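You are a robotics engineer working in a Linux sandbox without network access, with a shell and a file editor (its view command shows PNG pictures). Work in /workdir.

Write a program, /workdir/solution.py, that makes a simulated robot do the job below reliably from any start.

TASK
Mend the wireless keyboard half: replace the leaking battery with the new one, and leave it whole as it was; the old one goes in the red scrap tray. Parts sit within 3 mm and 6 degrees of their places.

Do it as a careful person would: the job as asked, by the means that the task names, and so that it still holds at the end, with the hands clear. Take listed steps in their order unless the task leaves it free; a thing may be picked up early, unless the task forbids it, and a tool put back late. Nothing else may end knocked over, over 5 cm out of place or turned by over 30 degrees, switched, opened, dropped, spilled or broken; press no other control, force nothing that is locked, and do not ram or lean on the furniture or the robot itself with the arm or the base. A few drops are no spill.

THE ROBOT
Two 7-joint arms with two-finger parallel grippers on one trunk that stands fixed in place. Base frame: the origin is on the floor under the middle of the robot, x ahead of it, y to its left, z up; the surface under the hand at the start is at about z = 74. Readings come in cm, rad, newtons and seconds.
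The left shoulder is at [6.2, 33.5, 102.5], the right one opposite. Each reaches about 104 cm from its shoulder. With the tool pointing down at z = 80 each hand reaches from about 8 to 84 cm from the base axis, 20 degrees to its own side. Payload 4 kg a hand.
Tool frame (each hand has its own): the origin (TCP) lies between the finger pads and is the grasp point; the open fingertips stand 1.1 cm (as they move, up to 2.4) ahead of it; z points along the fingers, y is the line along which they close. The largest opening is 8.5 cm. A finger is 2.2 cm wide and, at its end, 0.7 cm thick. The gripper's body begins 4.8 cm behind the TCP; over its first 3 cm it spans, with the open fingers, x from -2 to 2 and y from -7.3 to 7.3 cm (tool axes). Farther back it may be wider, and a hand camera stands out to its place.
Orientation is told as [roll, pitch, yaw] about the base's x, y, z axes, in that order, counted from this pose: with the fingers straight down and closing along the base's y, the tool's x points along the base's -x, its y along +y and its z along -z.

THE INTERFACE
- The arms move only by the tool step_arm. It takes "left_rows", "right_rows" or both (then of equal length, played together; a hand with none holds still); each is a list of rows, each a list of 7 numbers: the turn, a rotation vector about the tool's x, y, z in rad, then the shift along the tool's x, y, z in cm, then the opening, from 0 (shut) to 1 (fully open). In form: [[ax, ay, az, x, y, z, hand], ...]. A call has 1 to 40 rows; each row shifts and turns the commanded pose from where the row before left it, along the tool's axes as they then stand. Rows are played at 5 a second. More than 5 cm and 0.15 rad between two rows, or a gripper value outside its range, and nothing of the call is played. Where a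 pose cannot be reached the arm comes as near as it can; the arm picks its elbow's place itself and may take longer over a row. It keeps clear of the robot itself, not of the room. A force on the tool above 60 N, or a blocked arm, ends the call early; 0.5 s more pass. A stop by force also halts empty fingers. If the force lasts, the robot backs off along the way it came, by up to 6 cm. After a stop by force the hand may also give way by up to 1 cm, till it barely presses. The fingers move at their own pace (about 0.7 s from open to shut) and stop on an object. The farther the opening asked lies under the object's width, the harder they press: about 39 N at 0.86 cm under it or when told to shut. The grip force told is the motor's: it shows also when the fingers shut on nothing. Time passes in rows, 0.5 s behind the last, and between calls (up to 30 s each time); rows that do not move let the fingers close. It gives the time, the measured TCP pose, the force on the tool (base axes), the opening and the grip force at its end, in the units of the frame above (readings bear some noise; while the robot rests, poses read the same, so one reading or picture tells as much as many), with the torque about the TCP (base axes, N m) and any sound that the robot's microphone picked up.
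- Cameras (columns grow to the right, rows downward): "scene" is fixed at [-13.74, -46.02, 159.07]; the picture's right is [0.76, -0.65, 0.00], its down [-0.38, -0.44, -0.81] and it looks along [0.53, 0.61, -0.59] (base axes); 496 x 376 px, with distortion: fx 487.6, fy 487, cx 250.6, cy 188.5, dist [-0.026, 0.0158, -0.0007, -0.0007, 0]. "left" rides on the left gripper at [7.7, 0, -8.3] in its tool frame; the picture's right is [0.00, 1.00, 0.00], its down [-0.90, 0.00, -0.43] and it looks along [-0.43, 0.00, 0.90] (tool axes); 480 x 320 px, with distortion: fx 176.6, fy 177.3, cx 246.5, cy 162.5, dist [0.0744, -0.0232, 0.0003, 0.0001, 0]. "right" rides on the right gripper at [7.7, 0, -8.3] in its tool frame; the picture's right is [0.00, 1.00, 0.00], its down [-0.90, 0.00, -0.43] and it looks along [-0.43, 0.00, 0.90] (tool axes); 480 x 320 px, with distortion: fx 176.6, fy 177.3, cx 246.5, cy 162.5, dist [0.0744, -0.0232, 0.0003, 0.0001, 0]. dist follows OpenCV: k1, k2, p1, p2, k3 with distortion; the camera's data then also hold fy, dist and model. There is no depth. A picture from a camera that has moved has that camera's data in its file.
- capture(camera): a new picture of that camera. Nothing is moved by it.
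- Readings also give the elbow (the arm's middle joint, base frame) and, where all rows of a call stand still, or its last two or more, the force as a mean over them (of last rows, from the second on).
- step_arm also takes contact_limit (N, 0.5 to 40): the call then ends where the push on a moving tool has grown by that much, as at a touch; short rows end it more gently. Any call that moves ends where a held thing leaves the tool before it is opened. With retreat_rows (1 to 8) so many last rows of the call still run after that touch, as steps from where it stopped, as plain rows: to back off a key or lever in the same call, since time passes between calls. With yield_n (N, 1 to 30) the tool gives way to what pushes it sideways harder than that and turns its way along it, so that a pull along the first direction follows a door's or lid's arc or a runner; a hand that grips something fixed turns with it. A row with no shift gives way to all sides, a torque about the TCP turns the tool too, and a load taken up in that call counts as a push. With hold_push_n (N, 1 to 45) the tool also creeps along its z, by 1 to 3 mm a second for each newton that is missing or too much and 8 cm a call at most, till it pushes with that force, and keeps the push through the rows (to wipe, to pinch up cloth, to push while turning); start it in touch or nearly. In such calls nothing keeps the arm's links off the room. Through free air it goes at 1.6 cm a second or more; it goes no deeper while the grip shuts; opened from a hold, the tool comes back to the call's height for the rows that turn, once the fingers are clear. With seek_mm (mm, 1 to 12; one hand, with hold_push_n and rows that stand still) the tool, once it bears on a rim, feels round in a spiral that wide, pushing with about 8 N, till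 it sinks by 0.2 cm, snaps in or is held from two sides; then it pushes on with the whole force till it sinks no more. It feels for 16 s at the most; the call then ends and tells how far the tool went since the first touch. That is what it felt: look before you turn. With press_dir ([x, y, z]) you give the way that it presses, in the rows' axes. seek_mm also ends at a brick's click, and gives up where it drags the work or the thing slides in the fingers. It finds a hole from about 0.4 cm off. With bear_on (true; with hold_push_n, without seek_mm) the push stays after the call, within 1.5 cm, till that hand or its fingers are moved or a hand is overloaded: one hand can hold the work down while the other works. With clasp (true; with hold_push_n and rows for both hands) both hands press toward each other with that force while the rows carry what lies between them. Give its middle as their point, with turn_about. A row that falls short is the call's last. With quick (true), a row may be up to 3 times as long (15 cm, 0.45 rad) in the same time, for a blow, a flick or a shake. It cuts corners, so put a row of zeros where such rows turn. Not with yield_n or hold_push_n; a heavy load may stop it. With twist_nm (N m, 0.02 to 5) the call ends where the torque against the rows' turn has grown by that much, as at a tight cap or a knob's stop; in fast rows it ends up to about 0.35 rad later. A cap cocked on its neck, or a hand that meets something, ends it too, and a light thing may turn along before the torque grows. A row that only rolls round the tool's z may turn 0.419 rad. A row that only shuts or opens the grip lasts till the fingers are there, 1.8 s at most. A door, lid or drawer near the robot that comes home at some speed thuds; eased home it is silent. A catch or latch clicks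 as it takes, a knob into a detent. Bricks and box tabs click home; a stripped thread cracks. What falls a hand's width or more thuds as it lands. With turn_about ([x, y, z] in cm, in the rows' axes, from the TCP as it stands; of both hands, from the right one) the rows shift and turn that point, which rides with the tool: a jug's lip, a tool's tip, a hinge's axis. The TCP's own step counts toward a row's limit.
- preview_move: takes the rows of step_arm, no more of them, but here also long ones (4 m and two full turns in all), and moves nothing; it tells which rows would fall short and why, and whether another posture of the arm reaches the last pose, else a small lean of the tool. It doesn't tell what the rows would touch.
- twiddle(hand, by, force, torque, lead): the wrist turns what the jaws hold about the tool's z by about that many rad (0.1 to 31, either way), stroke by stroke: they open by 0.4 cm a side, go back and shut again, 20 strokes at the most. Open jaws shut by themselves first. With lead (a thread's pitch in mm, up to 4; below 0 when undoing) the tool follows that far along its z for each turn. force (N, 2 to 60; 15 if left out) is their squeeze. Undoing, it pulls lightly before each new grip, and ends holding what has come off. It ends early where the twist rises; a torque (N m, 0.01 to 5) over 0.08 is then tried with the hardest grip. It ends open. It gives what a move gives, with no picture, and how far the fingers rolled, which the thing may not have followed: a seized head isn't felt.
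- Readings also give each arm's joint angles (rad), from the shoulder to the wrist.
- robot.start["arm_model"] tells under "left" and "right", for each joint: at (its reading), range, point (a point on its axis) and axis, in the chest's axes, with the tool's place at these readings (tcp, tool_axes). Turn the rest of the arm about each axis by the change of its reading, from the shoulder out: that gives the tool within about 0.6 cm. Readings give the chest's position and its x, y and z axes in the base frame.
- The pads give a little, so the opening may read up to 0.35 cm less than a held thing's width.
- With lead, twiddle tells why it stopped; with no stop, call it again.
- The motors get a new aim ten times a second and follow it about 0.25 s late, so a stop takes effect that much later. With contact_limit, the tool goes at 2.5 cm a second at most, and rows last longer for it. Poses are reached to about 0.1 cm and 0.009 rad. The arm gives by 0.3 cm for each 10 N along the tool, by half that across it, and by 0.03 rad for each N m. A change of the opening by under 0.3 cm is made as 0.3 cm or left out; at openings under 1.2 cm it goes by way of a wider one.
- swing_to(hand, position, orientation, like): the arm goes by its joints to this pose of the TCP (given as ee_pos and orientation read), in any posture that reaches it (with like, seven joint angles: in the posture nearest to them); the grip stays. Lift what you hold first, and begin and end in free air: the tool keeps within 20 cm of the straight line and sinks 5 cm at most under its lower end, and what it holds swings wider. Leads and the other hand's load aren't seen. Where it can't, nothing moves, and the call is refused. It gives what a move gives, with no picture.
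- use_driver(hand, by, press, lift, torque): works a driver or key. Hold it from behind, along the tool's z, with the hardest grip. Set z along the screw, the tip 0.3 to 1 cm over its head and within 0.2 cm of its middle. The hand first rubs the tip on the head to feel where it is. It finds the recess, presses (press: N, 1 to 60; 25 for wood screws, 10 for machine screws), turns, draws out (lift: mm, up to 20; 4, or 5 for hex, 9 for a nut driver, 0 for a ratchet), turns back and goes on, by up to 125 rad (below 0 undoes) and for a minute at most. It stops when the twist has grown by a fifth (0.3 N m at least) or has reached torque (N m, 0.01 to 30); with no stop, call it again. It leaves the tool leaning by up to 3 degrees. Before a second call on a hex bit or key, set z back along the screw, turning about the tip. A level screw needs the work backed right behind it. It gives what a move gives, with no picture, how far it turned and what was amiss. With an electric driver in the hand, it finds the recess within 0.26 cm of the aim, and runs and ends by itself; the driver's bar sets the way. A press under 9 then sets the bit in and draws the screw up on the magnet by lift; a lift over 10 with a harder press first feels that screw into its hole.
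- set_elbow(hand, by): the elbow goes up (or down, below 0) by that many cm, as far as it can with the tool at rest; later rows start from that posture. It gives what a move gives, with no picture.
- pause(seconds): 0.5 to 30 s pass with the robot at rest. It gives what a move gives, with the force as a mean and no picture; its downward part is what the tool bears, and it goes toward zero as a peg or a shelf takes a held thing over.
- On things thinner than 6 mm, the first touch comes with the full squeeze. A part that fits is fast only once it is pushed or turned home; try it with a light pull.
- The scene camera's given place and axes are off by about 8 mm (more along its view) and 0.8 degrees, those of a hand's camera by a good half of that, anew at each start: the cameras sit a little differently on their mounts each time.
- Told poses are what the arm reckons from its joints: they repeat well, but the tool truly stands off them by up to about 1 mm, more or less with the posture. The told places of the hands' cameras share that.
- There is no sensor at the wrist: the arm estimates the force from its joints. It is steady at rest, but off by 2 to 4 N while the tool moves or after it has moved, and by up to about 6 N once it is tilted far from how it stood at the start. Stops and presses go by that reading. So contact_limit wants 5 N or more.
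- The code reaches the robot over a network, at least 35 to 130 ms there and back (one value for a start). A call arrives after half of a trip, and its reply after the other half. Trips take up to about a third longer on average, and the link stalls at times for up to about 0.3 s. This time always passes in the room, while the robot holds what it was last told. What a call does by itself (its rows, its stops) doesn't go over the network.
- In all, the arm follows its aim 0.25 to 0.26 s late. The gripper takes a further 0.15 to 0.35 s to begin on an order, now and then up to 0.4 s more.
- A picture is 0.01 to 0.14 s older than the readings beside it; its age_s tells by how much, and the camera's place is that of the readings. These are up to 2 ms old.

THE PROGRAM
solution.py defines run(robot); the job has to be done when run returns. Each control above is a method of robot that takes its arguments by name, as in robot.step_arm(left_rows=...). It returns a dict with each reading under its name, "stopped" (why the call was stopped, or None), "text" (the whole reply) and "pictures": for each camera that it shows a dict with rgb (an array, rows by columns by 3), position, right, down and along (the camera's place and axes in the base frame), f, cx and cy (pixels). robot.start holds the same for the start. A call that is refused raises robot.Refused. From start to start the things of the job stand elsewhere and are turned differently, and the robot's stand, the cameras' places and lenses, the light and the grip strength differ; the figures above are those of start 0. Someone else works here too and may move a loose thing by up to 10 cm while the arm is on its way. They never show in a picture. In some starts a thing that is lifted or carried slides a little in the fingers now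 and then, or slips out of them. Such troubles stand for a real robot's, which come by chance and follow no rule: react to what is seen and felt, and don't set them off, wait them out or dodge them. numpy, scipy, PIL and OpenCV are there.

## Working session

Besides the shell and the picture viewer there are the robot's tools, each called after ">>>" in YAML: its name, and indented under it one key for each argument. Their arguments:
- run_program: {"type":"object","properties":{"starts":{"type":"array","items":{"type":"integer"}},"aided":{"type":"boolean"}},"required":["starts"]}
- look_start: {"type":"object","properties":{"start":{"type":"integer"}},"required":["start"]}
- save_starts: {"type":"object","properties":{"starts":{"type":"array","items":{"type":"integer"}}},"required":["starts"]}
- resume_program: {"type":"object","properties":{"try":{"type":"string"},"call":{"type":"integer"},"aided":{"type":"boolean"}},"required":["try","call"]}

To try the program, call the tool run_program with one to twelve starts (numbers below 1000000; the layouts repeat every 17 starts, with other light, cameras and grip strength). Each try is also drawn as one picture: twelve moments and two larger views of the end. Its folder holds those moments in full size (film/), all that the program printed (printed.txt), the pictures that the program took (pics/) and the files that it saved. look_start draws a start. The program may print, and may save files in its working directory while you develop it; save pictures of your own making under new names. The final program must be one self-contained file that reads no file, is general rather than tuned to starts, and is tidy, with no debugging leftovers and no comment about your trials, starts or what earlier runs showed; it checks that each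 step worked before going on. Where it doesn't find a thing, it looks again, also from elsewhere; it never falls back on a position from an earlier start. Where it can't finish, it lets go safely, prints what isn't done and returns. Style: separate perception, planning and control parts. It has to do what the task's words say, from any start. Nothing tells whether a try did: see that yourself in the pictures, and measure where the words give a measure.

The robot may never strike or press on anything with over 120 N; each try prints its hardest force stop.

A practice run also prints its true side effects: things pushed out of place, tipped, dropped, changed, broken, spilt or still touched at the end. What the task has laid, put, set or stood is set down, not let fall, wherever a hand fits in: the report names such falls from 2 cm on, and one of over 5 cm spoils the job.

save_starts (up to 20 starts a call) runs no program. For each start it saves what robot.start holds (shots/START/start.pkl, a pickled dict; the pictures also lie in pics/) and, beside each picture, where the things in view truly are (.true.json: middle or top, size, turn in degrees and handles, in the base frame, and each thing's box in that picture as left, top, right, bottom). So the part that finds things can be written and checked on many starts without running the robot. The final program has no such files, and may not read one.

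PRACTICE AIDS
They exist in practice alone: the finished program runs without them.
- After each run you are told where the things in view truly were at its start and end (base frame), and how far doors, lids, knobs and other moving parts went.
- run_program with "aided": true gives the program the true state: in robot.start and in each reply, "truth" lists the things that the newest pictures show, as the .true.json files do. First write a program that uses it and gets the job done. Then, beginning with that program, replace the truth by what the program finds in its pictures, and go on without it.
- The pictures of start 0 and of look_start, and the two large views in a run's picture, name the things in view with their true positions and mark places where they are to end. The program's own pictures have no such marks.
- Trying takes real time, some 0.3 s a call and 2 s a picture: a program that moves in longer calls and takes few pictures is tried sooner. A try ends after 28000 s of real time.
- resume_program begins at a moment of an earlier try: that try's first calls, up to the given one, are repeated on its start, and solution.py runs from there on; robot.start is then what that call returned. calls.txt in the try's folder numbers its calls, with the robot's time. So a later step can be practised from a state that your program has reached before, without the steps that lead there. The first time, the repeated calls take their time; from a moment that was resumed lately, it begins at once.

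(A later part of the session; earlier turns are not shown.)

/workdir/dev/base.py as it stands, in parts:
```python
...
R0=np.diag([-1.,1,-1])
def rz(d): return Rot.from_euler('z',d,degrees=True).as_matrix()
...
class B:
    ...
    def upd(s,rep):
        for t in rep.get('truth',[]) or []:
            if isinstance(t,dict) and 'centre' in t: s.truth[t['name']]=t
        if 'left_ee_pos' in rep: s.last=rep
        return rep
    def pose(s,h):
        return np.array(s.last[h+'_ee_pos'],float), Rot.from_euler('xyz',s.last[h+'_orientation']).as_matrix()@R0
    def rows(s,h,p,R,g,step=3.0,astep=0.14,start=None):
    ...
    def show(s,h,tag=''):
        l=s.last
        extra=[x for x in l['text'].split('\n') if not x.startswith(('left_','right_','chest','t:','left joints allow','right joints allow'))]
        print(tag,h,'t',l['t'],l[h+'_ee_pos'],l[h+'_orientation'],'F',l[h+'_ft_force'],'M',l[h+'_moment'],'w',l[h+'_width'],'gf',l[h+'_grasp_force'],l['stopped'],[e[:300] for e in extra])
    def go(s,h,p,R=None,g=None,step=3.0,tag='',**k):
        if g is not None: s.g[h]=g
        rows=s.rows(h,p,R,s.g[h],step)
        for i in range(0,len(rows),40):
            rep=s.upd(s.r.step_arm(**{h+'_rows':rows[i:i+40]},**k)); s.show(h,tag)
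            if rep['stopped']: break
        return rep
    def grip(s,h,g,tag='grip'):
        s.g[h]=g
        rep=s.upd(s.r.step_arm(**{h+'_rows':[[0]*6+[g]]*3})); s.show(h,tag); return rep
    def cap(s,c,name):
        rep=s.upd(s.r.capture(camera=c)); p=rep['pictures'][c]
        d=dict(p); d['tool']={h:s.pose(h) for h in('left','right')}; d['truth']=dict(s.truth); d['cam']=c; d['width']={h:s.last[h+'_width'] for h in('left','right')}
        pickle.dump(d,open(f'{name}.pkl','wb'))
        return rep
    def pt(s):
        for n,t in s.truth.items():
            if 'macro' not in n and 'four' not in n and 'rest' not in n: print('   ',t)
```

View /workdir/dev/m.png

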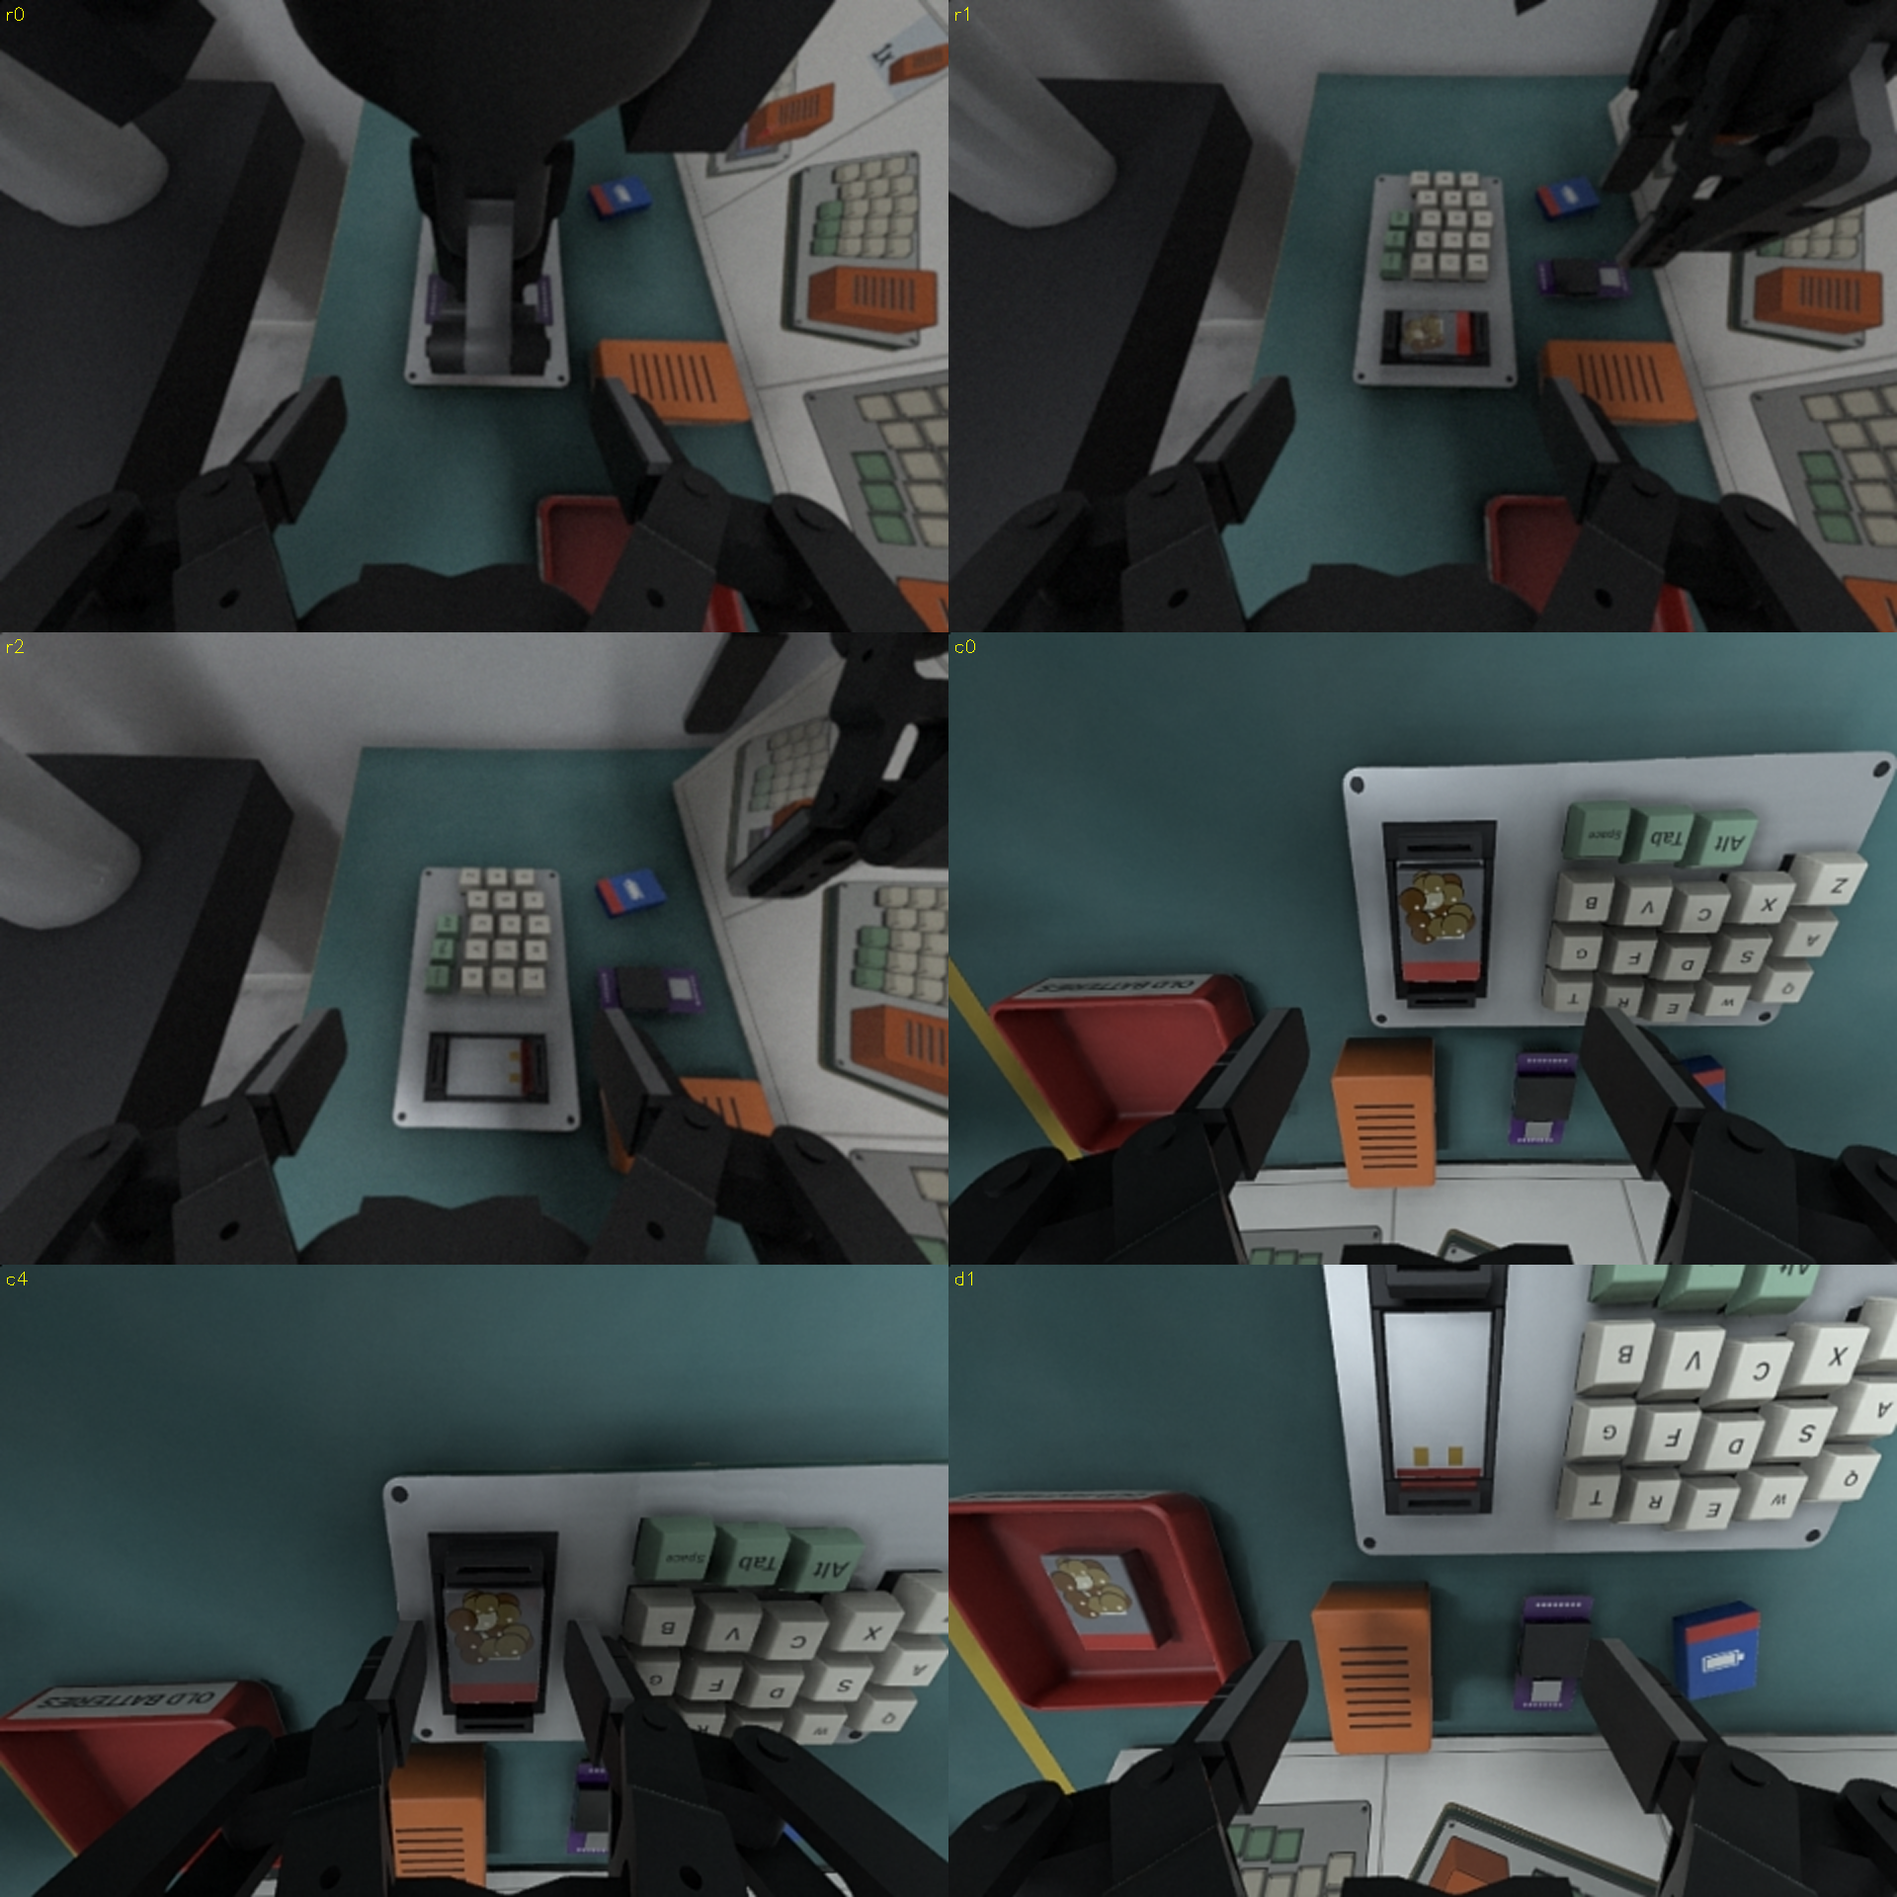

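```bash
cd /workdir; sed -i "s/l\['stopped'\],\[e\[:300\] for e in extra\]/(l['stopped'] or '')[:75],[e[:300] for e in extra if not e.startswith('stopped')]/" dev/base.py;  cat > dev/e5.py <<'E'
def tr(b,*names):
    for n in names:
        t=b.truth[n]; print('      ',n,t['centre'],t['yaw'],t['tilt'],t['foot_top_z'])
def down(b,robot,name,n,dz=0.1):
    g=b.g['left']
    for i in range(n):
        rep=b.upd(robot.step_arm(left_rows=[[0,0,0,0,0,dz,g]]+[[0]*6+[g]]*2)); b.show('left'); tr(b,name)
        if rep['left_ft_force'][2]>(8 if 'batt' in name else 22): break
def run(robot):
    b=B(robot)
    c=np.array([37.62,18.82,0]); yaw=-1
    R=rz(yaw)@R0
    b.go('right',[37,-20,100])
    b.go('left',[45,25,88],rz(-80)@R0,g=0.55)
    Rn=rz(-163)@R0
    b.go('left',[48.5,31.8,82],Rn)
    b.go('left',[48.5,31.8,76.7],Rn,step=0.5,contact_limit=6)
    b.grip('left',0.25)
    b.go('left',[48.5,31.8,83],Rn); b.cap('left','n0')
    b.go('left',c+[0,0,83],rz(-80)@R0)
    b.go('left',c+[0,0,83],R)
    b.go('left',c+[0,0,80],R); b.cap('left','n1'); tr(b,'new battery')
    b.go('left',c+[0,0,78.7],R,step=0.2,contact_limit=6); tr(b,'new battery')
    down(b,robot,'new battery',7)
    b.grip('left',0.5)
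    b.go('left',c+[0,0,83],R); b.cap('left','n2')
    b.go('left',[48.5,24,83],R)
    b.go('left',[48.5,24,76.8],R,step=0.5,contact_limit=6)
    b.grip('left',0.22)
    b.go('left',[48.5,24,83],R)
    b.go('left',c+[0,0,83],R)
    b.go('left',c+[0,0,80.1],R,step=0.5);b.cap('left','n3')
    down(b,robot,'controller board',14,0.15)
    b.grip('left',0.5)
    b.go('left',c+[0,0,83],R,g=0.75); b.cap('left','n4')
    b.go('left',[48.5,16,83],R)
    b.go('left',[48.5,16,77],R,step=0.5,contact_limit=6)
    b.grip('left',0.4)
    b.go('left',[48.5,16,83],R)
    b.go('left',c+[0,0,83],R)
    b.go('left',c+[0,0,79.3],R,step=0.3,contact_limit=6);b.cap('left','n5')
    down(b,robot,'controller guard',14,0.15)
    b.grip('left',0.72)
    b.go('left',c+[0,0,83],R); b.cap('left','n6')
    b.pt()
E
cat dev/base.py dev/e5.py > solution.py
```

```text
(no output)
```

>>> resume_program:
  try: "005_start7"
  call: 83
  aided: true

```text
start 7: the program ran to its end; ended at 193 s after 60 calls; force stops 0; side effects: none; picture: runs/006_start7/film.png
truly, at the start (base frame, cm): wireless keyboard half middle [37.6, 24.4, 75.5], turned -91.0 degrees; new battery middle [48.5, 31.8, 74.5], turned 107.0 degrees; controller guard middle [37.6, 18.8, 77.1], turned -91.0 degrees; red scrap tray top [45.0, 5.0, 74.4], turned -90.0 degrees; red scrap tray middle [45.0, 5.0, 75.2], turned -90.0 degrees; battery leaflet middle [63.7, 22.5, 87.3], turned -90.0 degrees; macro pad board middle [36.8, -17.0, 76.4], turned -89.0 degrees; four-key switch plate middle [46.2, -17.0, 75.7], turned -91.0 degrees; board rest middle [41.5, -17.0, 74.7], turned -90.0 degrees
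truly, at the end (base frame, cm): wireless keyboard half middle [37.7, 24.4, 75.5], turned -90.0 degrees; controller guard middle [37.7, 18.8, 77.1], turned -90.0 degrees; leaking battery middle [44.9, 5.0, 74.9], turned -91.0 degrees; red scrap tray top [45.0, 5.0, 74.4], turned -90.0 degrees; red scrap tray middle [45.0, 5.0, 75.2], turned -90.0 degrees; macro pad board middle [36.8, -17.0, 76.4], turned -89.0 degrees; battery leaflet middle [63.7, 22.5, 87.3], turned -90.0 degrees; board rest middle [41.5, -17.0, 74.7], turned -90.0 degrees; four-key switch plate middle [46.2, -17.0, 75.7], turned -91.0 degrees; macro pad base middle [45.0, -37.5, 75.7], turned -90.0 degrees; macro pad leaflet middle [63.7, -35.5, 87.3], turned -90.0 degrees
, 18.8, 78.8] [0.0, 0.003, -0.014] F [-2.0, -0.1, 2.6] M [0.09, -0.09, 0.11] w 4.64 gf 31.4  []
       controller guard [37.7, 18.8, 77.2] -90.0 0 [75.8, 78.6]
 left t 183.5 [37.59, 18.79, 78.79] [0.0, 0.002, -0.016] F [-2.0, 0.0, 5.1] M [0.08, -0.09, 0.12] w 4.64 gf 31.2  []
       controller guard [37.7, 18.8, 77.2] -90.0 0 [75.8, 78.6]
 left t 184.6 [37.6, 18.8, 78.78] [-0.002, 0.003, -0.014] F [-4.3, -0.9, 10.5] M [0.07, -0.05, 0.16] w 4.64 gf 32.6  []
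       controller guard [37.7, 18.8, 77.2] -90.0 0 [75.8, 78.6]
 left t 185.8 [37.6, 18.79, 78.78] [0.0, 0.002, -0.014] F [-3.5, 0.1, 12.6] M [0.1, -0.04, 0.12] w 4.64 gf 31.9  []
       controller guard [37.7, 18.8, 77.2] -90.0 0 [75.8, 78.6]
 left t 187.0 [37.57, 18.77, 78.67] [-0.002, 0.003, -0.014] F [-5.5, 0.3, 15.0] M [-0.06, -0.06, 0.21] w 4.64 gf 32.1  ['heard: snap']
       controller guard [37.7, 18.8, 77.1] -90.0 0 [75.7, 78.5]
 left t 188.2 [37.57, 18.76, 78.67] [0.0, 0.003, -0.014] F [-5.9, 0.5, 17.6] M [-0.03, -0.03, 0.19] w 4.64 gf 32.1  []
       controller guard [37.7, 18.8, 77.1] -90.0 0 [75.7, 78.5]
 left t 189.3 [37.57, 18.76, 78.67] [0.0, 0.003, -0.014] F [-6.9, 0.5, 22.6] M [0.01, 0.03, 0.18] w 4.64 gf 31.9  []
       controller guard [37.7, 18.8, 77.1] -90.0 0 [75.7, 78.5]
grip left t 191.7 [37.57, 18.76, 78.67] [0.0, 0.003, -0.014] F [-0.1, 0.7, -0.1] M [-0.09, -0.16, 0.09] w 6.12 gf 0.1  []
 left t 192.7 [37.7, 18.91, 82.21] [-0.005, -0.005, -0.022] F [-0.3, 0.2, -0.6] M [-0.14, -0.11, -0.09] w 6.12 gf 0.1  []
    {'name': 'wireless keyboard half', 'centre': [37.7, 24.4, 75.5], 'size': [17.6, 10.4, 3.1], 'yaw': -90.0, 'tilt': 0, 'foot_top_z': [74.0, 77.1]}
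    {'name': 'new battery', 'centre': [37.7, 18.8, 76.2], 'size': [3.0, 4.4, 1.1], 'yaw': -91.0, 'tilt': 0, 'foot_top_z': [75.7, 76.8]}
    {'name': 'controller board', 'centre': [37.7, 18.8, 77.3], 'size': [3.0, 6.6, 1.4], 'yaw': -91.0, 'tilt': 0, 'foot_top_z': [76.6, 78.0]}
    {'name': 'controller guard', 'centre': [37.7, 18.8, 77.1], 'size': [4.6, 7.8, 2.8], 'yaw': -90.0, 'tilt': 0, 'foot_top_z': [75.7, 78.5]}
    {'name': 'leaking battery', 'centre': [44.9, 5.0, 74.9], 'size': [3.0, 4.4, 1.1], 'yaw': -91.0, 'tilt': 0, 'foot_top_z': [74.4, 75.5]}
    {'name': 'battery leaflet', 'centre': [63.7, 22.5, 87.3], 'size': [42.0, 19.3, 26.5], 'yaw': -90.0, 'tilt': 0, 'foot_top_z': [74.0, 100.5]}
    {'name': 'red scrap tray', 'centre': [45.0, 5.0, 75.2], 'size': [9.0, 9.0, 2.4], 'yaw': -90.0, 'tilt': 0, 'foot_top_z': [74.0, 76.4]}
```

```bash
cd /workdir; cut -c1-220 runs/006_start7/printed.txt | grep -v "^    {" | sed 's/M \[[^]]*\]//'
```

```text
 right t 110.5 [36.93, -20.14, 100.06] [0.003, 0.875, -1.567] F [-0.2, -2.7, 0.7]  w 8.53 gf 0.1  []
 left t 113.1 [44.99, 25.01, 88.04] [0.003, 0.0, -1.396] F [0.3, -0.4, -0.5]  w 4.73 gf 0.0  []
 left t 115.8 [48.55, 31.75, 81.91] [0.0, -0.005, -2.849] F [-0.2, -1.0, 0.1]  w 4.73 gf 0.0  []
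 left t 118.6 [48.49, 31.89, 76.83] [-0.005, 0.003, -2.845] F [0.5, -0.6, 0.0]  w 4.73 gf 0.0  []
grip left t 120.7 [48.49, 31.88, 76.84] [-0.004, 0.003, -2.845] F [0.6, -0.5, 0.0]  w 2.99 gf 31.2  []
 left t 121.9 [48.48, 31.85, 82.97] [0.002, 0.0, -2.845] F [0.7, -0.5, 0.1]  w 2.99 gf 31.1  []
 left t 124.7 [37.65, 18.8, 82.98] [0.0, 0.002, -1.395] F [0.8, -0.9, -1.0]  w 2.99 gf 31.0  []
 left t 127.3 [37.68, 18.82, 83.0] [-0.002, -0.002, -0.016] F [0.3, -0.8, -1.4]  w 2.99 gf 31.7  []
 left t 128.2 [37.64, 18.81, 79.95] [-0.002, 0.0, -0.02] F [0.0, 0.7, 0.4]  w 2.99 gf 31.2  []
       new battery [37.8, 18.8, 77.3] -91.0 1 [76.8, 77.9]
 left t 130.7 [37.54, 18.77, 78.9] [-0.002, 0.0, -0.02] F [0.3, 0.0, 1.1]  w 2.99 gf 32.0 stopped in row 7 (left hand): the force on the tool changed by as much as w []
       new battery [37.7, 18.8, 76.3] -91.0 1 [75.7, 76.9]
 left t 131.8 [37.55, 18.78, 78.9] [-0.004, 0.0, -0.02] F [-1.4, -1.0, 3.4]  w 2.99 gf 31.3  []
       new battery [37.7, 18.8, 76.3] -91.0 1 [75.7, 76.9]
 left t 133.0 [37.55, 18.76, 78.9] [0.002, -0.002, -0.017] F [-0.5, 0.1, 5.2]  w 2.99 gf 31.4  []
       new battery [37.7, 18.8, 76.3] -91.0 1 [75.7, 76.9]
 left t 134.2 [37.55, 18.77, 78.89] [0.0, 0.0, -0.016] F [-2.3, -0.5, 7.8]  w 2.99 gf 31.4  []
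       new battery [37.7, 18.8, 76.3] -91.0 1 [75.7, 76.9]
 left t 135.4 [37.54, 18.76, 78.88] [0.002, -0.004, -0.016] F [-1.8, 0.4, 9.9]  w 2.99 gf 31.3  []
       new battery [37.7, 18.8, 76.3] -91.0 1 [75.7, 76.8]
grip left t 138.0 [37.53, 18.76, 78.9] [0.002, -0.004, -0.016] F [0.9, -0.6, -0.1]  w 4.29 gf 0.0  []
 left t 138.9 [37.72, 18.87, 82.59] [0.002, 0.007, -0.016] F [0.0, -0.6, -0.5]  w 4.29 gf 0.0  []
 left t 140.4 [48.53, 24.01, 82.96] [-0.004, 0.003, -0.016] F [0.7, -0.2, -0.1]  w 4.29 gf 0.0  []
 left t 143.5 [48.45, 23.96, 76.86] [0.003, -0.005, -0.016] F [0.5, 0.0, 0.2]  w 4.29 gf 0.0  []
grip left t 145.1 [48.45, 23.95, 76.88] [0.003, -0.005, -0.021] F [0.1, -0.4, -0.1]  w 2.99 gf 31.8  []
 left t 146.3 [48.53, 24.01, 83.05] [-0.004, -0.004, -0.014] F [0.5, -0.3, -0.8]  w 2.99 gf 32.3  []
 left t 147.9 [37.57, 18.95, 82.96] [0.002, 0.006, -0.021] F [1.3, 0.1, -0.3]  w 2.99 gf 31.7  []
 left t 149.6 [37.68, 18.77, 80.05] [0.004, 0.0, -0.019] F [0.4, -0.5, -0.3]  w 2.99 gf 31.8  []
 left t 151.1 [37.67, 18.76, 79.98] [0.002, 0.0, -0.019] F [0.5, -0.7, -0.8]  w 2.99 gf 31.7  []
       controller board [37.7, 18.8, 77.8] -91.0 0 [77.1, 78.5]
 left t 152.3 [37.67, 18.73, 79.9] [0.002, -0.002, -0.019] F [-0.1, -0.9, 1.9]  w 2.99 gf 31.8  []
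       controller board [37.7, 18.7, 77.7] -91.0 0 [77.0, 78.4]
 left t 153.4 [37.66, 18.73, 79.9] [0.004, -0.002, -0.019] F [-0.5, -0.5, 4.3]  w 2.99 gf 31.3  []
       controller board [37.7, 18.7, 77.7] -91.0 0 [77.0, 78.4]
 left t 154.6 [37.65, 18.72, 79.89] [0.004, -0.002, -0.019] F [-1.6, -0.4, 9.3]  w 2.99 gf 31.6  []
       controller board [37.7, 18.7, 77.7] -91.0 0 [77.0, 78.4]
 left t 155.8 [37.65, 18.72, 79.88] [0.005, -0.002, -0.019] F [-2.1, -0.3, 11.8]  w 2.99 gf 32.0  []
       controller board [37.7, 18.7, 77.7] -91.0 0 [77.0, 78.4]
 left t 156.9 [37.64, 18.72, 79.87] [0.005, -0.002, -0.019] F [-2.6, -0.2, 14.2]  w 2.99 gf 31.5  []
       controller board [37.7, 18.7, 77.7] -91.0 0 [77.0, 78.4]
 left t 158.1 [37.63, 18.72, 79.85] [0.005, -0.002, -0.019] F [-3.7, -0.2, 18.9]  w 2.99 gf 31.9  []
       controller board [37.7, 18.7, 77.7] -91.0 0 [77.0, 78.4]
 left t 159.3 [37.63, 18.7, 79.83] [0.002, -0.002, -0.019] F [-5.5, -0.9, 21.7]  w 2.99 gf 32.0  []
       controller board [37.7, 18.7, 77.7] -91.0 0 [77.0, 78.3]
 left t 160.4 [37.59, 18.77, 79.38] [-0.002, 0.003, -0.017] F [-4.5, 2.0, 15.6]  w 2.99 gf 31.3  ['heard: snap']
       controller board [37.6, 18.8, 77.3] -91.0 0 [76.6, 78.0]
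 left t 161.6 [37.59, 18.77, 79.37] [0.0, 0.003, -0.017] F [-4.3, 3.2, 20.3]  w 2.99 gf 31.6  []
       controller board [37.6, 18.8, 77.3] -91.0 0 [76.6, 78.0]
 left t 162.8 [37.59, 18.77, 79.37] [0.002, 0.004, -0.017] F [-4.9, 3.1, 23.0]  w 2.99 gf 31.0  []
       controller board [37.6, 18.8, 77.3] -91.0 0 [76.6, 78.0]
grip left t 164.8 [37.59, 18.77, 79.37] [0.002, 0.004, -0.017] F [0.4, 0.8, -0.1]  w 4.29 gf 0.0  []
 left t 165.8 [37.7, 18.82, 82.12] [-0.002, -0.012, -0.017] F [0.3, 0.6, -0.4]  w 6.35 gf 0.1  []
 left t 167.2 [48.53, 15.97, 82.83] [0.005, 0.01, -0.016] F [1.1, 0.0, -0.3]  w 6.35 gf 0.1  []
 left t 170.2 [48.45, 16.0, 76.96] [-0.004, 0.0, -0.016] F [0.5, -1.0, 0.9]  w 6.35 gf 0.1  []
grip left t 171.8 [48.44, 15.99, 76.99] [-0.004, 0.002, -0.024] F [0.1, -1.4, 1.1]  w 4.64 gf 31.3  []
 left t 173.0 [48.46, 15.95, 83.07] [0.003, -0.006, -0.016] F [-0.9, 0.7, -0.9]  w 4.64 gf 31.9  []
 left t 174.4 [37.58, 18.78, 82.95] [0.0, 0.002, -0.016] F [0.1, -1.3, -0.1]  w 4.64 gf 32.0  []
 left t 177.5 [37.69, 18.8, 79.24] [0.002, 0.002, -0.016] F [0.2, 0.7, -0.4]  w 4.64 gf 32.1  []
 left t 178.8 [37.66, 18.8, 79.14] [0.0, 0.002, -0.016] F [0.0, 1.0, 0.0]  w 4.64 gf 31.8  []
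       controller guard [37.8, 18.8, 77.6] -90.0 0 [76.2, 79.0]
 left t 180.0 [37.65, 18.79, 79.06] [0.0, 0.002, -0.016] F [-0.1, 0.6, 0.0]  w 4.64 gf 31.5  []
       controller guard [37.8, 18.8, 77.5] -90.0 0 [76.1, 78.9]
 left t 181.1 [37.63, 18.77, 78.88] [0.002, 0.003, -0.016] F [-1.4, 0.4, -0.5]  w 4.64 gf 31.6  []
       controller guard [37.7, 18.8, 77.3] -90.0 0 [75.9, 78.7]
 left t 182.3 [37.6, 18.8, 78.8] [0.0, 0.003, -0.014] F [-2.0, -0.1, 2.6]  w 4.64 gf 31.4  []
       controller guard [37.7, 18.8, 77.2] -90.0 0 [75.8, 78.6]
 left t 183.5 [37.59, 18.79, 78.79] [0.0, 0.002, -0.016] F [-2.0, 0.0, 5.1]  w 4.64 gf 31.2  []
       controller guard [37.7, 18.8, 77.2] -90.0 0 [75.8, 78.6]
 left t 184.6 [37.6, 18.8, 78.78] [-0.002, 0.003, -0.014] F [-4.3, -0.9, 10.5]  w 4.64 gf 32.6  []
       controller guard [37.7, 18.8, 77.2] -90.0 0 [75.8, 78.6]
 left t 185.8 [37.6, 18.79, 78.78] [0.0, 0.002, -0.014] F [-3.5, 0.1, 12.6]  w 4.64 gf 31.9  []
       controller guard [37.7, 18.8, 77.2] -90.0 0 [75.8, 78.6]
 left t 187.0 [37.57, 18.77, 78.67] [-0.002, 0.003, -0.014] F [-5.5, 0.3, 15.0]  w 4.64 gf 32.1  ['heard: snap']
       controller guard [37.7, 18.8, 77.1] -90.0 0 [75.7, 78.5]
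 left t 188.2 [37.57, 18.76, 78.67] [0.0, 0.003, -0.014] F [-5.9, 0.5, 17.6]  w 4.64 gf 32.1  []
       controller guard [37.7, 18.8, 77.1] -90.0 0 [75.7, 78.5]
 left t 189.3 [37.57, 18.76, 78.67] [0.0, 0.003, -0.014] F [-6.9, 0.5, 22.6]  w 4.64 gf 31.9  []
       controller guard [37.7, 18.8, 77.1] -90.0 0 [75.7, 78.5]
grip left t 191.7 [37.57, 18.76, 78.67] [0.0, 0.003, -0.014] F [-0.1, 0.7, -0.1]  w 6.12 gf 0.1  []
 left t 192.7 [37.7, 18.91, 82.21] [-0.005, -0.005, -0.022] F [-0.3, 0.2, -0.6]  w 6.12 gf 0.1  []
```

```bash
cd /workdir; cat > dev/zoom.py <<'E'
import sys,pickle,cv2,numpy as np
# usage: zoom.py scale w h gamma file:x:y ...
sc,w,h,gam=int(sys.argv[1]),int(sys.argv[2]),int(sys.argv[3]),float(sys.argv[4]); ims=[]
for a in sys.argv[5:]:
    f,x,y=a.split(':'); x=int(x); y=int(y)
    im=cv2.imread(f) if f.endswith('png') else pickle.load(open(f+'.pkl','rb'))['rgb'][:,:,::-1]
    im=(255*(im[y:y+h,x:x+w]/255.)**gam).astype(np.uint8)
    ims.append(cv2.resize(im,None,fx=sc,fy=sc,interpolation=cv2.INTER_CUBIC))
k=max(1,min(len(ims),1950//(w*sc)))
while len(ims)%k: ims.append(ims[0]*0)
cv2.imwrite('/workdir/dev/m.png',np.vstack([np.hstack(ims[i:i+k]) for i in range(0,len(ims),k)]))
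E
python3 dev/zoom.py 4 120 130 0.55 runs/005_start7/d0:190:70 runs/005_start7/d2:190:120 runs/005_start7/d1:190:0 runs/006_start7/n1:190:110 runs/006_start7/n2:190:80 runs/006_start7/n3:190:110 runs/004_start7/b2:180:120 runs/004_start7/b3:190:100; grep -n "" runs/006_start7/calls.txt | sed -n 90,135p | awk '{printf "%s %s | ",$1,$2}'
```

```text
90:90 121.9 | 91:91 124.7 | 92:92 127.3 | 93:93 128.2 | 94:94 128.3 | 95:95 130.7 | 96:96 131.8 | 97:97 133.0 | 98:98 134.2 | 99:99 135.4 | 100:100 138.0 | 101:101 138.9 | 102:102 139.0 | 103:103 140.4 | 104:104 143.5 | 105:105 145.1 | 106:106 146.3 | 107:107 147.9 | 108:108 149.6 | 109:109 149.7 | 110:110 151.1 | 111:111 152.3 | 112:112 153.4 | 113:113 154.6 | 114:114 155.8 | 115:115 156.9 | 116:116 158.1 | 117:117 159.3 | 118:118 160.4 | 119:119 161.6 | 120:120 162.8 | 121:121 164.8 | 122:122 165.8 | 123:123 165.8 | 124:124 167.2 | 125:125 170.2 | 126:126 171.8 | 127:127 173.0 | 128:128 174.4 | 129:129 177.5 | 130:130 177.6 | 131:131 178.8 | 132:132 180.0 | 133:133 181.1 | 134:134 182.3 | 135:135 183.5 | 
```

View /workdir/dev/m.png

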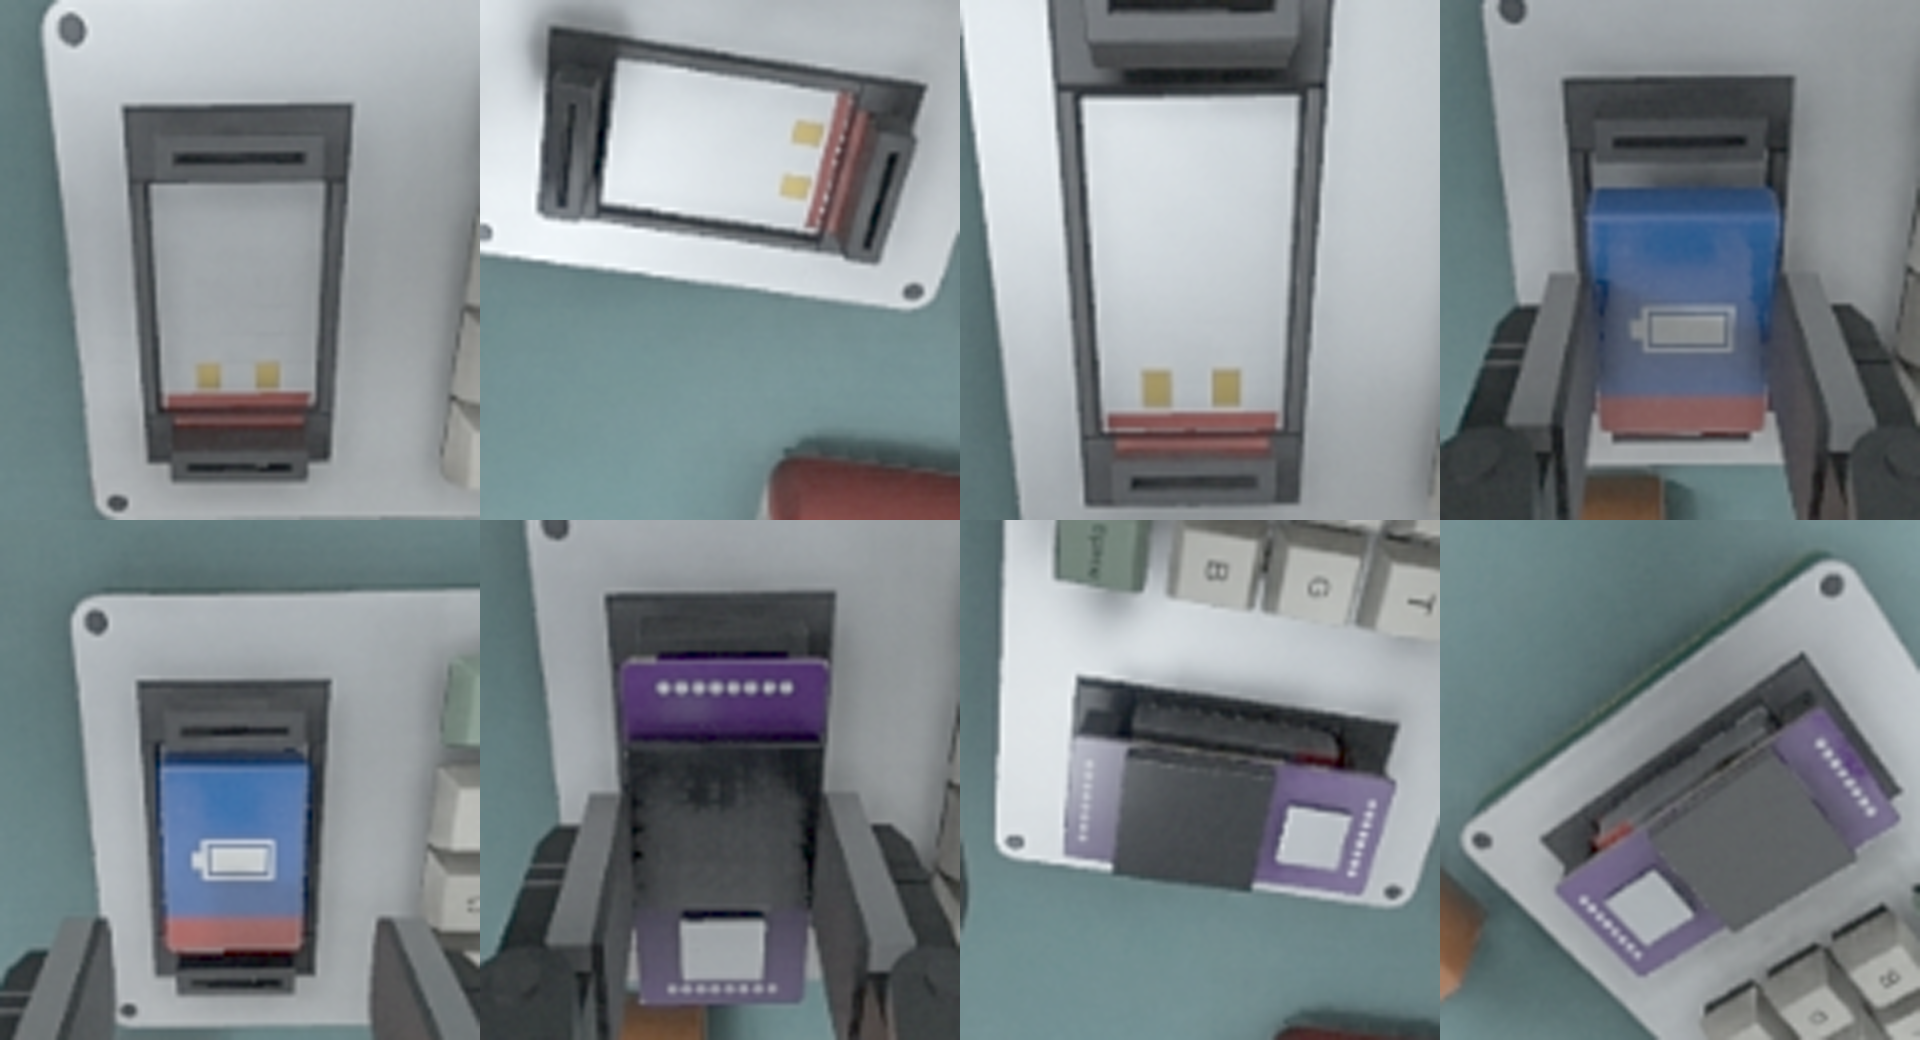

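```bash
cd /workdir; cat >> dev/base.py <<'E'
    def fine(s,h,p,R,n=4,tol=0.02):
        errs=[]
        for i in range(n):
            p0,Rr=s.pose(h); e=np.linalg.norm(p0-p); a=np.linalg.norm(Rot.from_matrix(Rr.T@R).as_rotvec()); errs.append((round(float(e),3),round(float(a),4)))
            if e<tol and a<0.004: break
            s.upd(s.r.step_arm(**{h+'_rows':s.rows(h,p,R,s.g[h])}))
        return errs
def tr(b,*names):
    for n in names:
        t=b.truth[n]; print('      ',n,t['centre'],t['yaw'],t['tilt'],t['foot_top_z'])
E
cat > dev/e6.py <<'E'
def run(robot):
    b=B(robot); g=b.g['left']=0.22
    c=np.array([37.6,18.8,0]); yaw=-1.0
    for dx,dy,da in [(0,0,0),(.04,0,0),(-.04,0,0),(.08,0,0),(-.08,0,0),(.14,0,0),(-.14,0,0),(0,.05,0),(0,-.05,0),(0,.1,0),(0,-.1,0),(0,.16,0),(0,-.16,0),(0,0,1.5),(0,0,-1.5),(0,0,0)]:
        R=rz(yaw+da)@R0
        p,_=b.pose('left')
        b.upd(robot.step_arm(left_rows=[[0,0,0,0,0,p[2]-80.1,g]]))
        print((dx,dy,da),b.fine('left',c+[dx,dy,80.05],R,n=5),b.last['left_ee_pos'])
        b.upd(robot.step_arm(left_rows=[[0,0,0,0,0,0.06,g]]*12,contact_limit=5)); b.show('left')
    tr(b,'wireless keyboard half')
E
cat dev/base.py dev/e6.py > solution.py
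```

```text
(no output)
```

>>> resume_program:
  try: "006_start7"
  call: 108
  aided: true

```text
start 7: the program ran to its end; ended at 264 s after 111 calls; force stops 0; side effects: wh controller is still touched; picture: runs/007_start7/film.png
truly, at the start (base frame, cm): wireless keyboard half middle [37.6, 24.4, 75.5], turned -91.0 degrees; new battery middle [48.5, 31.8, 74.5], turned 107.0 degrees; controller guard middle [37.6, 18.8, 77.1], turned -91.0 degrees; red scrap tray top [45.0, 5.0, 74.4], turned -90.0 degrees; red scrap tray middle [45.0, 5.0, 75.2], turned -90.0 degrees; battery leaflet middle [63.7, 22.5, 87.3], turned -90.0 degrees; macro pad board middle [36.8, -17.0, 76.4], turned -89.0 degrees; four-key switch plate middle [46.2, -17.0, 75.7], turned -91.0 degrees; board rest middle [41.5, -17.0, 74.7], turned -90.0 degrees
truly, at the end (base frame, cm): wireless keyboard half middle [37.6, 24.4, 75.5], turned -91.0 degrees; new battery middle [37.6, 18.8, 76.2], turned -91.0 degrees; controller board middle [37.6, 18.8, 77.7], turned -91.0 degrees; controller guard middle [48.5, 16.0, 75.4], turned -91.0 degrees; leaking battery middle [44.9, 5.0, 74.9], turned -91.0 degrees; red scrap tray top [45.0, 5.0, 74.4], turned -90.0 degrees; red scrap tray middle [45.0, 5.0, 75.2], turned -90.0 degrees; macro pad board middle [36.8, -17.0, 76.4], turned -89.0 degrees; battery leaflet middle [63.7, 22.5, 87.3], turned -90.0 degrees; board rest middle [41.5, -17.0, 74.7], turned -90.0 degrees; four-key switch plate middle [46.2, -17.0, 75.7], turned -91.0 degrees; macro pad base middle [45.0, -37.5, 75.7], turned -90.0 degrees; macro pad leaflet middle [63.7, -35.5, 87.3], turned -90.0 degrees
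0061), (0.028, 0.0091), (0.03, 0.0081)] [37.6, 18.78, 80.07]
 left t 214.5 [37.59, 18.81, 79.68] [0.007, -0.002, -0.023] F [-0.1, -0.5, -0.3] M [0.14, -0.14, 0.26] w 2.99 gf 31.7 stopped in row 10 (left hand): the force on the tool changed by as much as  []
(0, 0.1, 0) [(0.17, 0.0077), (0.033, 0.0061), (0.022, 0.0079), (0.055, 0.0091), (0.032, 0.0061)] [37.63, 18.92, 80.0]
 left t 221.6 [37.57, 18.9, 79.71] [0.0, -0.007, -0.014] F [-0.4, -0.7, 0.4] M [0.19, -0.21, 0.11] w 2.99 gf 30.7 stopped in row 9 (left hand): the force on the tool changed by as much as w []
(0, -0.1, 0) [(0.262, 0.0098), (0.032, 0.0075), (0.073, 0.0053), (0.06, 0.0063), (0.058, 0.0074)] [37.56, 18.67, 80.0]
 left t 228.7 [37.6, 18.7, 79.71] [0.0, 0.007, -0.021] F [0.2, 1.0, -0.2] M [0.03, -0.06, 0.22] w 2.99 gf 31.2 stopped in row 10 (left hand): the force on the tool changed by as much as  []
(0, 0.16, 0) [(0.251, 0.0078), (0.081, 0.0078), (0.108, 0.0089), (0.108, 0.0041), (0.042, 0.0036)] [37.61, 18.93, 80.03]
 left t 235.7 [37.57, 18.92, 79.7] [0.0, -0.004, -0.017] F [0.4, 0.4, 0.9] M [-0.07, 0.0, 0.08] w 2.99 gf 30.8 stopped in row 9 (left hand): the force on the tool changed by as much as w []
(0, -0.16, 0) [(0.309, 0.004), (0.103, 0.0056), (0.064, 0.0104), (0.069, 0.0056), (0.051, 0.003)] [37.55, 18.61, 79.96]
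 left t 242.5 [37.55, 18.62, 79.75] [0.0, -0.003, -0.017] F [-0.3, -1.3, 0.7] M [0.01, -0.1, 0.14] w 2.99 gf 30.9 stopped in row 8 (left hand): the force on the tool changed by as much as w []
(0, 0, 1.5) [(0.203, 0.028), (0.028, 0.009), (0.046, 0.0035), (0.037, 0.0035), (0.024, 0.0035)] [37.58, 18.79, 80.07]
 left t 249.7 [37.59, 18.76, 79.73] [0.0, 0.007, 0.016] F [0.0, 0.0, 0.8] M [0.17, -0.06, 0.21] w 2.99 gf 30.6 stopped in row 9 (left hand): the force on the tool changed by as much as w []
(0, 0, -1.5) [(0.033, 0.0601), (0.052, 0.0058), (0.079, 0.0052), (0.1, 0.0052), (0.086, 0.0045)] [37.67, 18.74, 80.04]
 left t 256.5 [37.66, 18.76, 79.8] [0.003, 0.0, -0.045] F [-0.7, -0.2, -0.4] M [0.14, -0.18, 0.11] w 2.99 gf 30.5 stopped in row 8 (left hand): the force on the tool changed by as much as w []
(0, 0, 0) [(0.123, 0.0278), (0.051, 0.0046), (0.03, 0.0046), (0.088, 0.0101), (0.037, 0.0053)] [37.6, 18.79, 80.12]
 left t 263.9 [37.58, 18.81, 79.69] [0.004, 0.0, -0.023] F [0.1, 0.4, 0.2] M [-0.05, -0.13, 0.23] w 2.99 gf 31.2 stopped in row 11 (left hand): the force on the tool changed by as much as  []
       wireless keyboard half [37.6, 24.4, 75.5] -91.0 0 [74.0, 77.1]
```

```bash
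cd /workdir; cat runs/007_start7/printed.txt | grep -v "^    {" | sed 's/M \[[^]]*\]//; s/(left hand).*as w//' | cut -c1-200
```

```text
(0, 0, 0) [(0.094, 0.0038), (0.076, 0.0025), (0.097, 0.0061), (0.062, 0.007), (0.089, 0.0061)] [37.52, 18.8, 80.05]
 left t 156.5 [37.54, 18.79, 79.41] [0.002, 0.002, -0.021] F [-0.1, -0.6, 2.3]  w 2.99 gf 31.3  []
(0.04, 0, 0) [(0.106, 0.0032), (0.1, 0.0045), (0.116, 0.0072), (0.093, 0.0053), (0.071, 0.0077)] [37.64, 18.74, 79.95]
 left t 163.6 [37.63, 18.7, 79.69] [0.002, 0.007, -0.014] F [0.7, -0.5, -0.9]  w 2.99 gf 30.7 stopped in row 9  []
(-0.04, 0, 0) [(0.168, 0.0081), (0.01, 0.0064), (0.041, 0.0075), (0.085, 0.0081), (0.1, 0.0077)] [37.55, 18.86, 80.01]
 left t 171.2 [37.56, 18.84, 79.44] [0.002, -0.005, -0.014] F [0.4, -1.1, 3.3]  w 2.99 gf 31.6  []
(0.08, 0, 0) [(0.14, 0.0061), (0.024, 0.0078), (0.037, 0.0075), (0.044, 0.0059), (0.092, 0.0069)] [37.65, 18.79, 80.04]
 left t 178.2 [37.68, 18.81, 79.74] [0.003, -0.002, -0.024] F [-1.0, 0.5, -0.2]  w 2.99 gf 31.7 stopped in row 9  []
(-0.08, 0, 0) [(0.162, 0.0071), (0.05, 0.0051), (0.095, 0.0066), (0.099, 0.0047), (0.046, 0.0103)] [37.5, 18.82, 80.07]
 left t 185.8 [37.54, 18.79, 79.43] [0.003, -0.002, -0.025] F [0.6, -0.6, 2.8]  w 2.99 gf 31.4  []
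(0.14, 0, 0) [(0.211, 0.0079), (0.042, 0.0027), (0.052, 0.0027), (0.032, 0.0095), (0.01, 0.0033)] [37.74, 18.8, 80.04]
 left t 192.1 [37.68, 18.76, 79.75] [-0.003, 0.0, -0.016] F [-0.3, -0.6, -1.7]  w 2.99 gf 30.6 stopped in row 10 (left hand): the force on the tool changed by as much as  []
(-0.14, 0, 0) [(0.267, 0.0033), (0.057, 0.0074), (0.022, 0.0112), (0.024, 0.0047), (0.051, 0.0074)] [37.48, 18.78, 80.01]
 left t 199.7 [37.53, 18.8, 79.43] [0.003, 0.0, -0.016] F [3.2, -0.6, 1.8]  w 2.99 gf 31.3  []
(0, 0.05, 0) [(0.175, 0.0073), (0.065, 0.0052), (0.064, 0.0074), (0.122, 0.0074), (0.088, 0.0098)] [37.57, 18.81, 80.02]
 left t 207.3 [37.56, 18.82, 79.43] [0.0, 0.005, -0.014] F [-1.7, 0.4, -0.4]  w 2.99 gf 31.0 stopped in row 12 (left hand): the force on the tool changed by as much as  []
(0, -0.05, 0) [(0.139, 0.0052), (0.13, 0.0059), (0.037, 0.0061), (0.028, 0.0091), (0.03, 0.0081)] [37.6, 18.78, 80.07]
 left t 214.5 [37.59, 18.81, 79.68] [0.007, -0.002, -0.023] F [-0.1, -0.5, -0.3]  w 2.99 gf 31.7 stopped in row 10 (left hand): the force on the tool changed by as much as  []
(0, 0.1, 0) [(0.17, 0.0077), (0.033, 0.0061), (0.022, 0.0079), (0.055, 0.0091), (0.032, 0.0061)] [37.63, 18.92, 80.0]
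 left t 221.6 [37.57, 18.9, 79.71] [0.0, -0.007, -0.014] F [-0.4, -0.7, 0.4]  w 2.99 gf 30.7 stopped in row 9  []
(0, -0.1, 0) [(0.262, 0.0098), (0.032, 0.0075), (0.073, 0.0053), (0.06, 0.0063), (0.058, 0.0074)] [37.56, 18.67, 80.0]
 left t 228.7 [37.6, 18.7, 79.71] [0.0, 0.007, -0.021] F [0.2, 1.0, -0.2]  w 2.99 gf 31.2 stopped in row 10 (left hand): the force on the tool changed by as much as  []
(0, 0.16, 0) [(0.251, 0.0078), (0.081, 0.0078), (0.108, 0.0089), (0.108, 0.0041), (0.042, 0.0036)] [37.61, 18.93, 80.03]
 left t 235.7 [37.57, 18.92, 79.7] [0.0, -0.004, -0.017] F [0.4, 0.4, 0.9]  w 2.99 gf 30.8 stopped in row 9  []
(0, -0.16, 0) [(0.309, 0.004), (0.103, 0.0056), (0.064, 0.0104), (0.069, 0.0056), (0.051, 0.003)] [37.55, 18.61, 79.96]
 left t 242.5 [37.55, 18.62, 79.75] [0.0, -0.003, -0.017] F [-0.3, -1.3, 0.7]  w 2.99 gf 30.9 stopped in row 8  []
(0, 0, 1.5) [(0.203, 0.028), (0.028, 0.009), (0.046, 0.0035), (0.037, 0.0035), (0.024, 0.0035)] [37.58, 18.79, 80.07]
 left t 249.7 [37.59, 18.76, 79.73] [0.0, 0.007, 0.016] F [0.0, 0.0, 0.8]  w 2.99 gf 30.6 stopped in row 9  []
(0, 0, -1.5) [(0.033, 0.0601), (0.052, 0.0058), (0.079, 0.0052), (0.1, 0.0052), (0.086, 0.0045)] [37.67, 18.74, 80.04]
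 left t 256.5 [37.66, 18.76, 79.8] [0.003, 0.0, -0.045] F [-0.7, -0.2, -0.4]  w 2.99 gf 30.5 stopped in row 8  []
(0, 0, 0) [(0.123, 0.0278), (0.051, 0.0046), (0.03, 0.0046), (0.088, 0.0101), (0.037, 0.0053)] [37.6, 18.79, 80.12]
 left t 263.9 [37.58, 18.81, 79.69] [0.004, 0.0, -0.023] F [0.1, 0.4, 0.2]  w 2.99 gf 31.2 stopped in row 11 (left hand): the force on the tool changed by as much as  []
       wireless keyboard half [37.6, 24.4, 75.5] -91.0 0 [74.0, 77.1]
```

```bash
cd /workdir; cat > dev/e7.py <<'E'
def run(robot):
    b=B(robot); g=b.g['left']=0.0
    b.grip('left',0)
    c=np.array([37.53,18.81,0]); yaw=-1.0
    for dx,dy,da in [(0,0,0),(.12,0,0),(-.15,0,0),(0,.15,0),(-.1,-.15,0),(0,0,1.5),(.1,.1,-2.5),(.2,.1,0)]:
        R=rz(yaw+da)@R0
        p,_=b.pose('left')
        b.upd(robot.step_arm(left_rows=[[0,0,0,0,0,(p[2]-80.3)/4,g]]*4)); b.show('left','up')
        b.go('left',c+[dx,dy,80.05],R,tag=str((dx,dy,da)))
        tr(b,'controller board')
        b.upd(robot.step_arm(left_rows=[[0,0,0,0,0,0.0,g]]*3,hold_push_n=16,seek_mm=3)); b.show('left')
        tr(b,'controller board','wireless keyboard half')
E
cat dev/base.py dev/e7.py > solution.py
cat > dev/p.sh <<'E'
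#!/bin/bash
d=$(ls -d /workdir/runs/* | tail -${1:-1})
for x in $d; do echo $x; cat $x/printed.txt | grep -v "^    {" | sed 's/M \[[^]]*\]//; s/(left hand): the force on the tool changed by as much as//' | cut -c1-${2:-330}; done
E
chmod +x dev/p.sh
```

```text
(no output)
```

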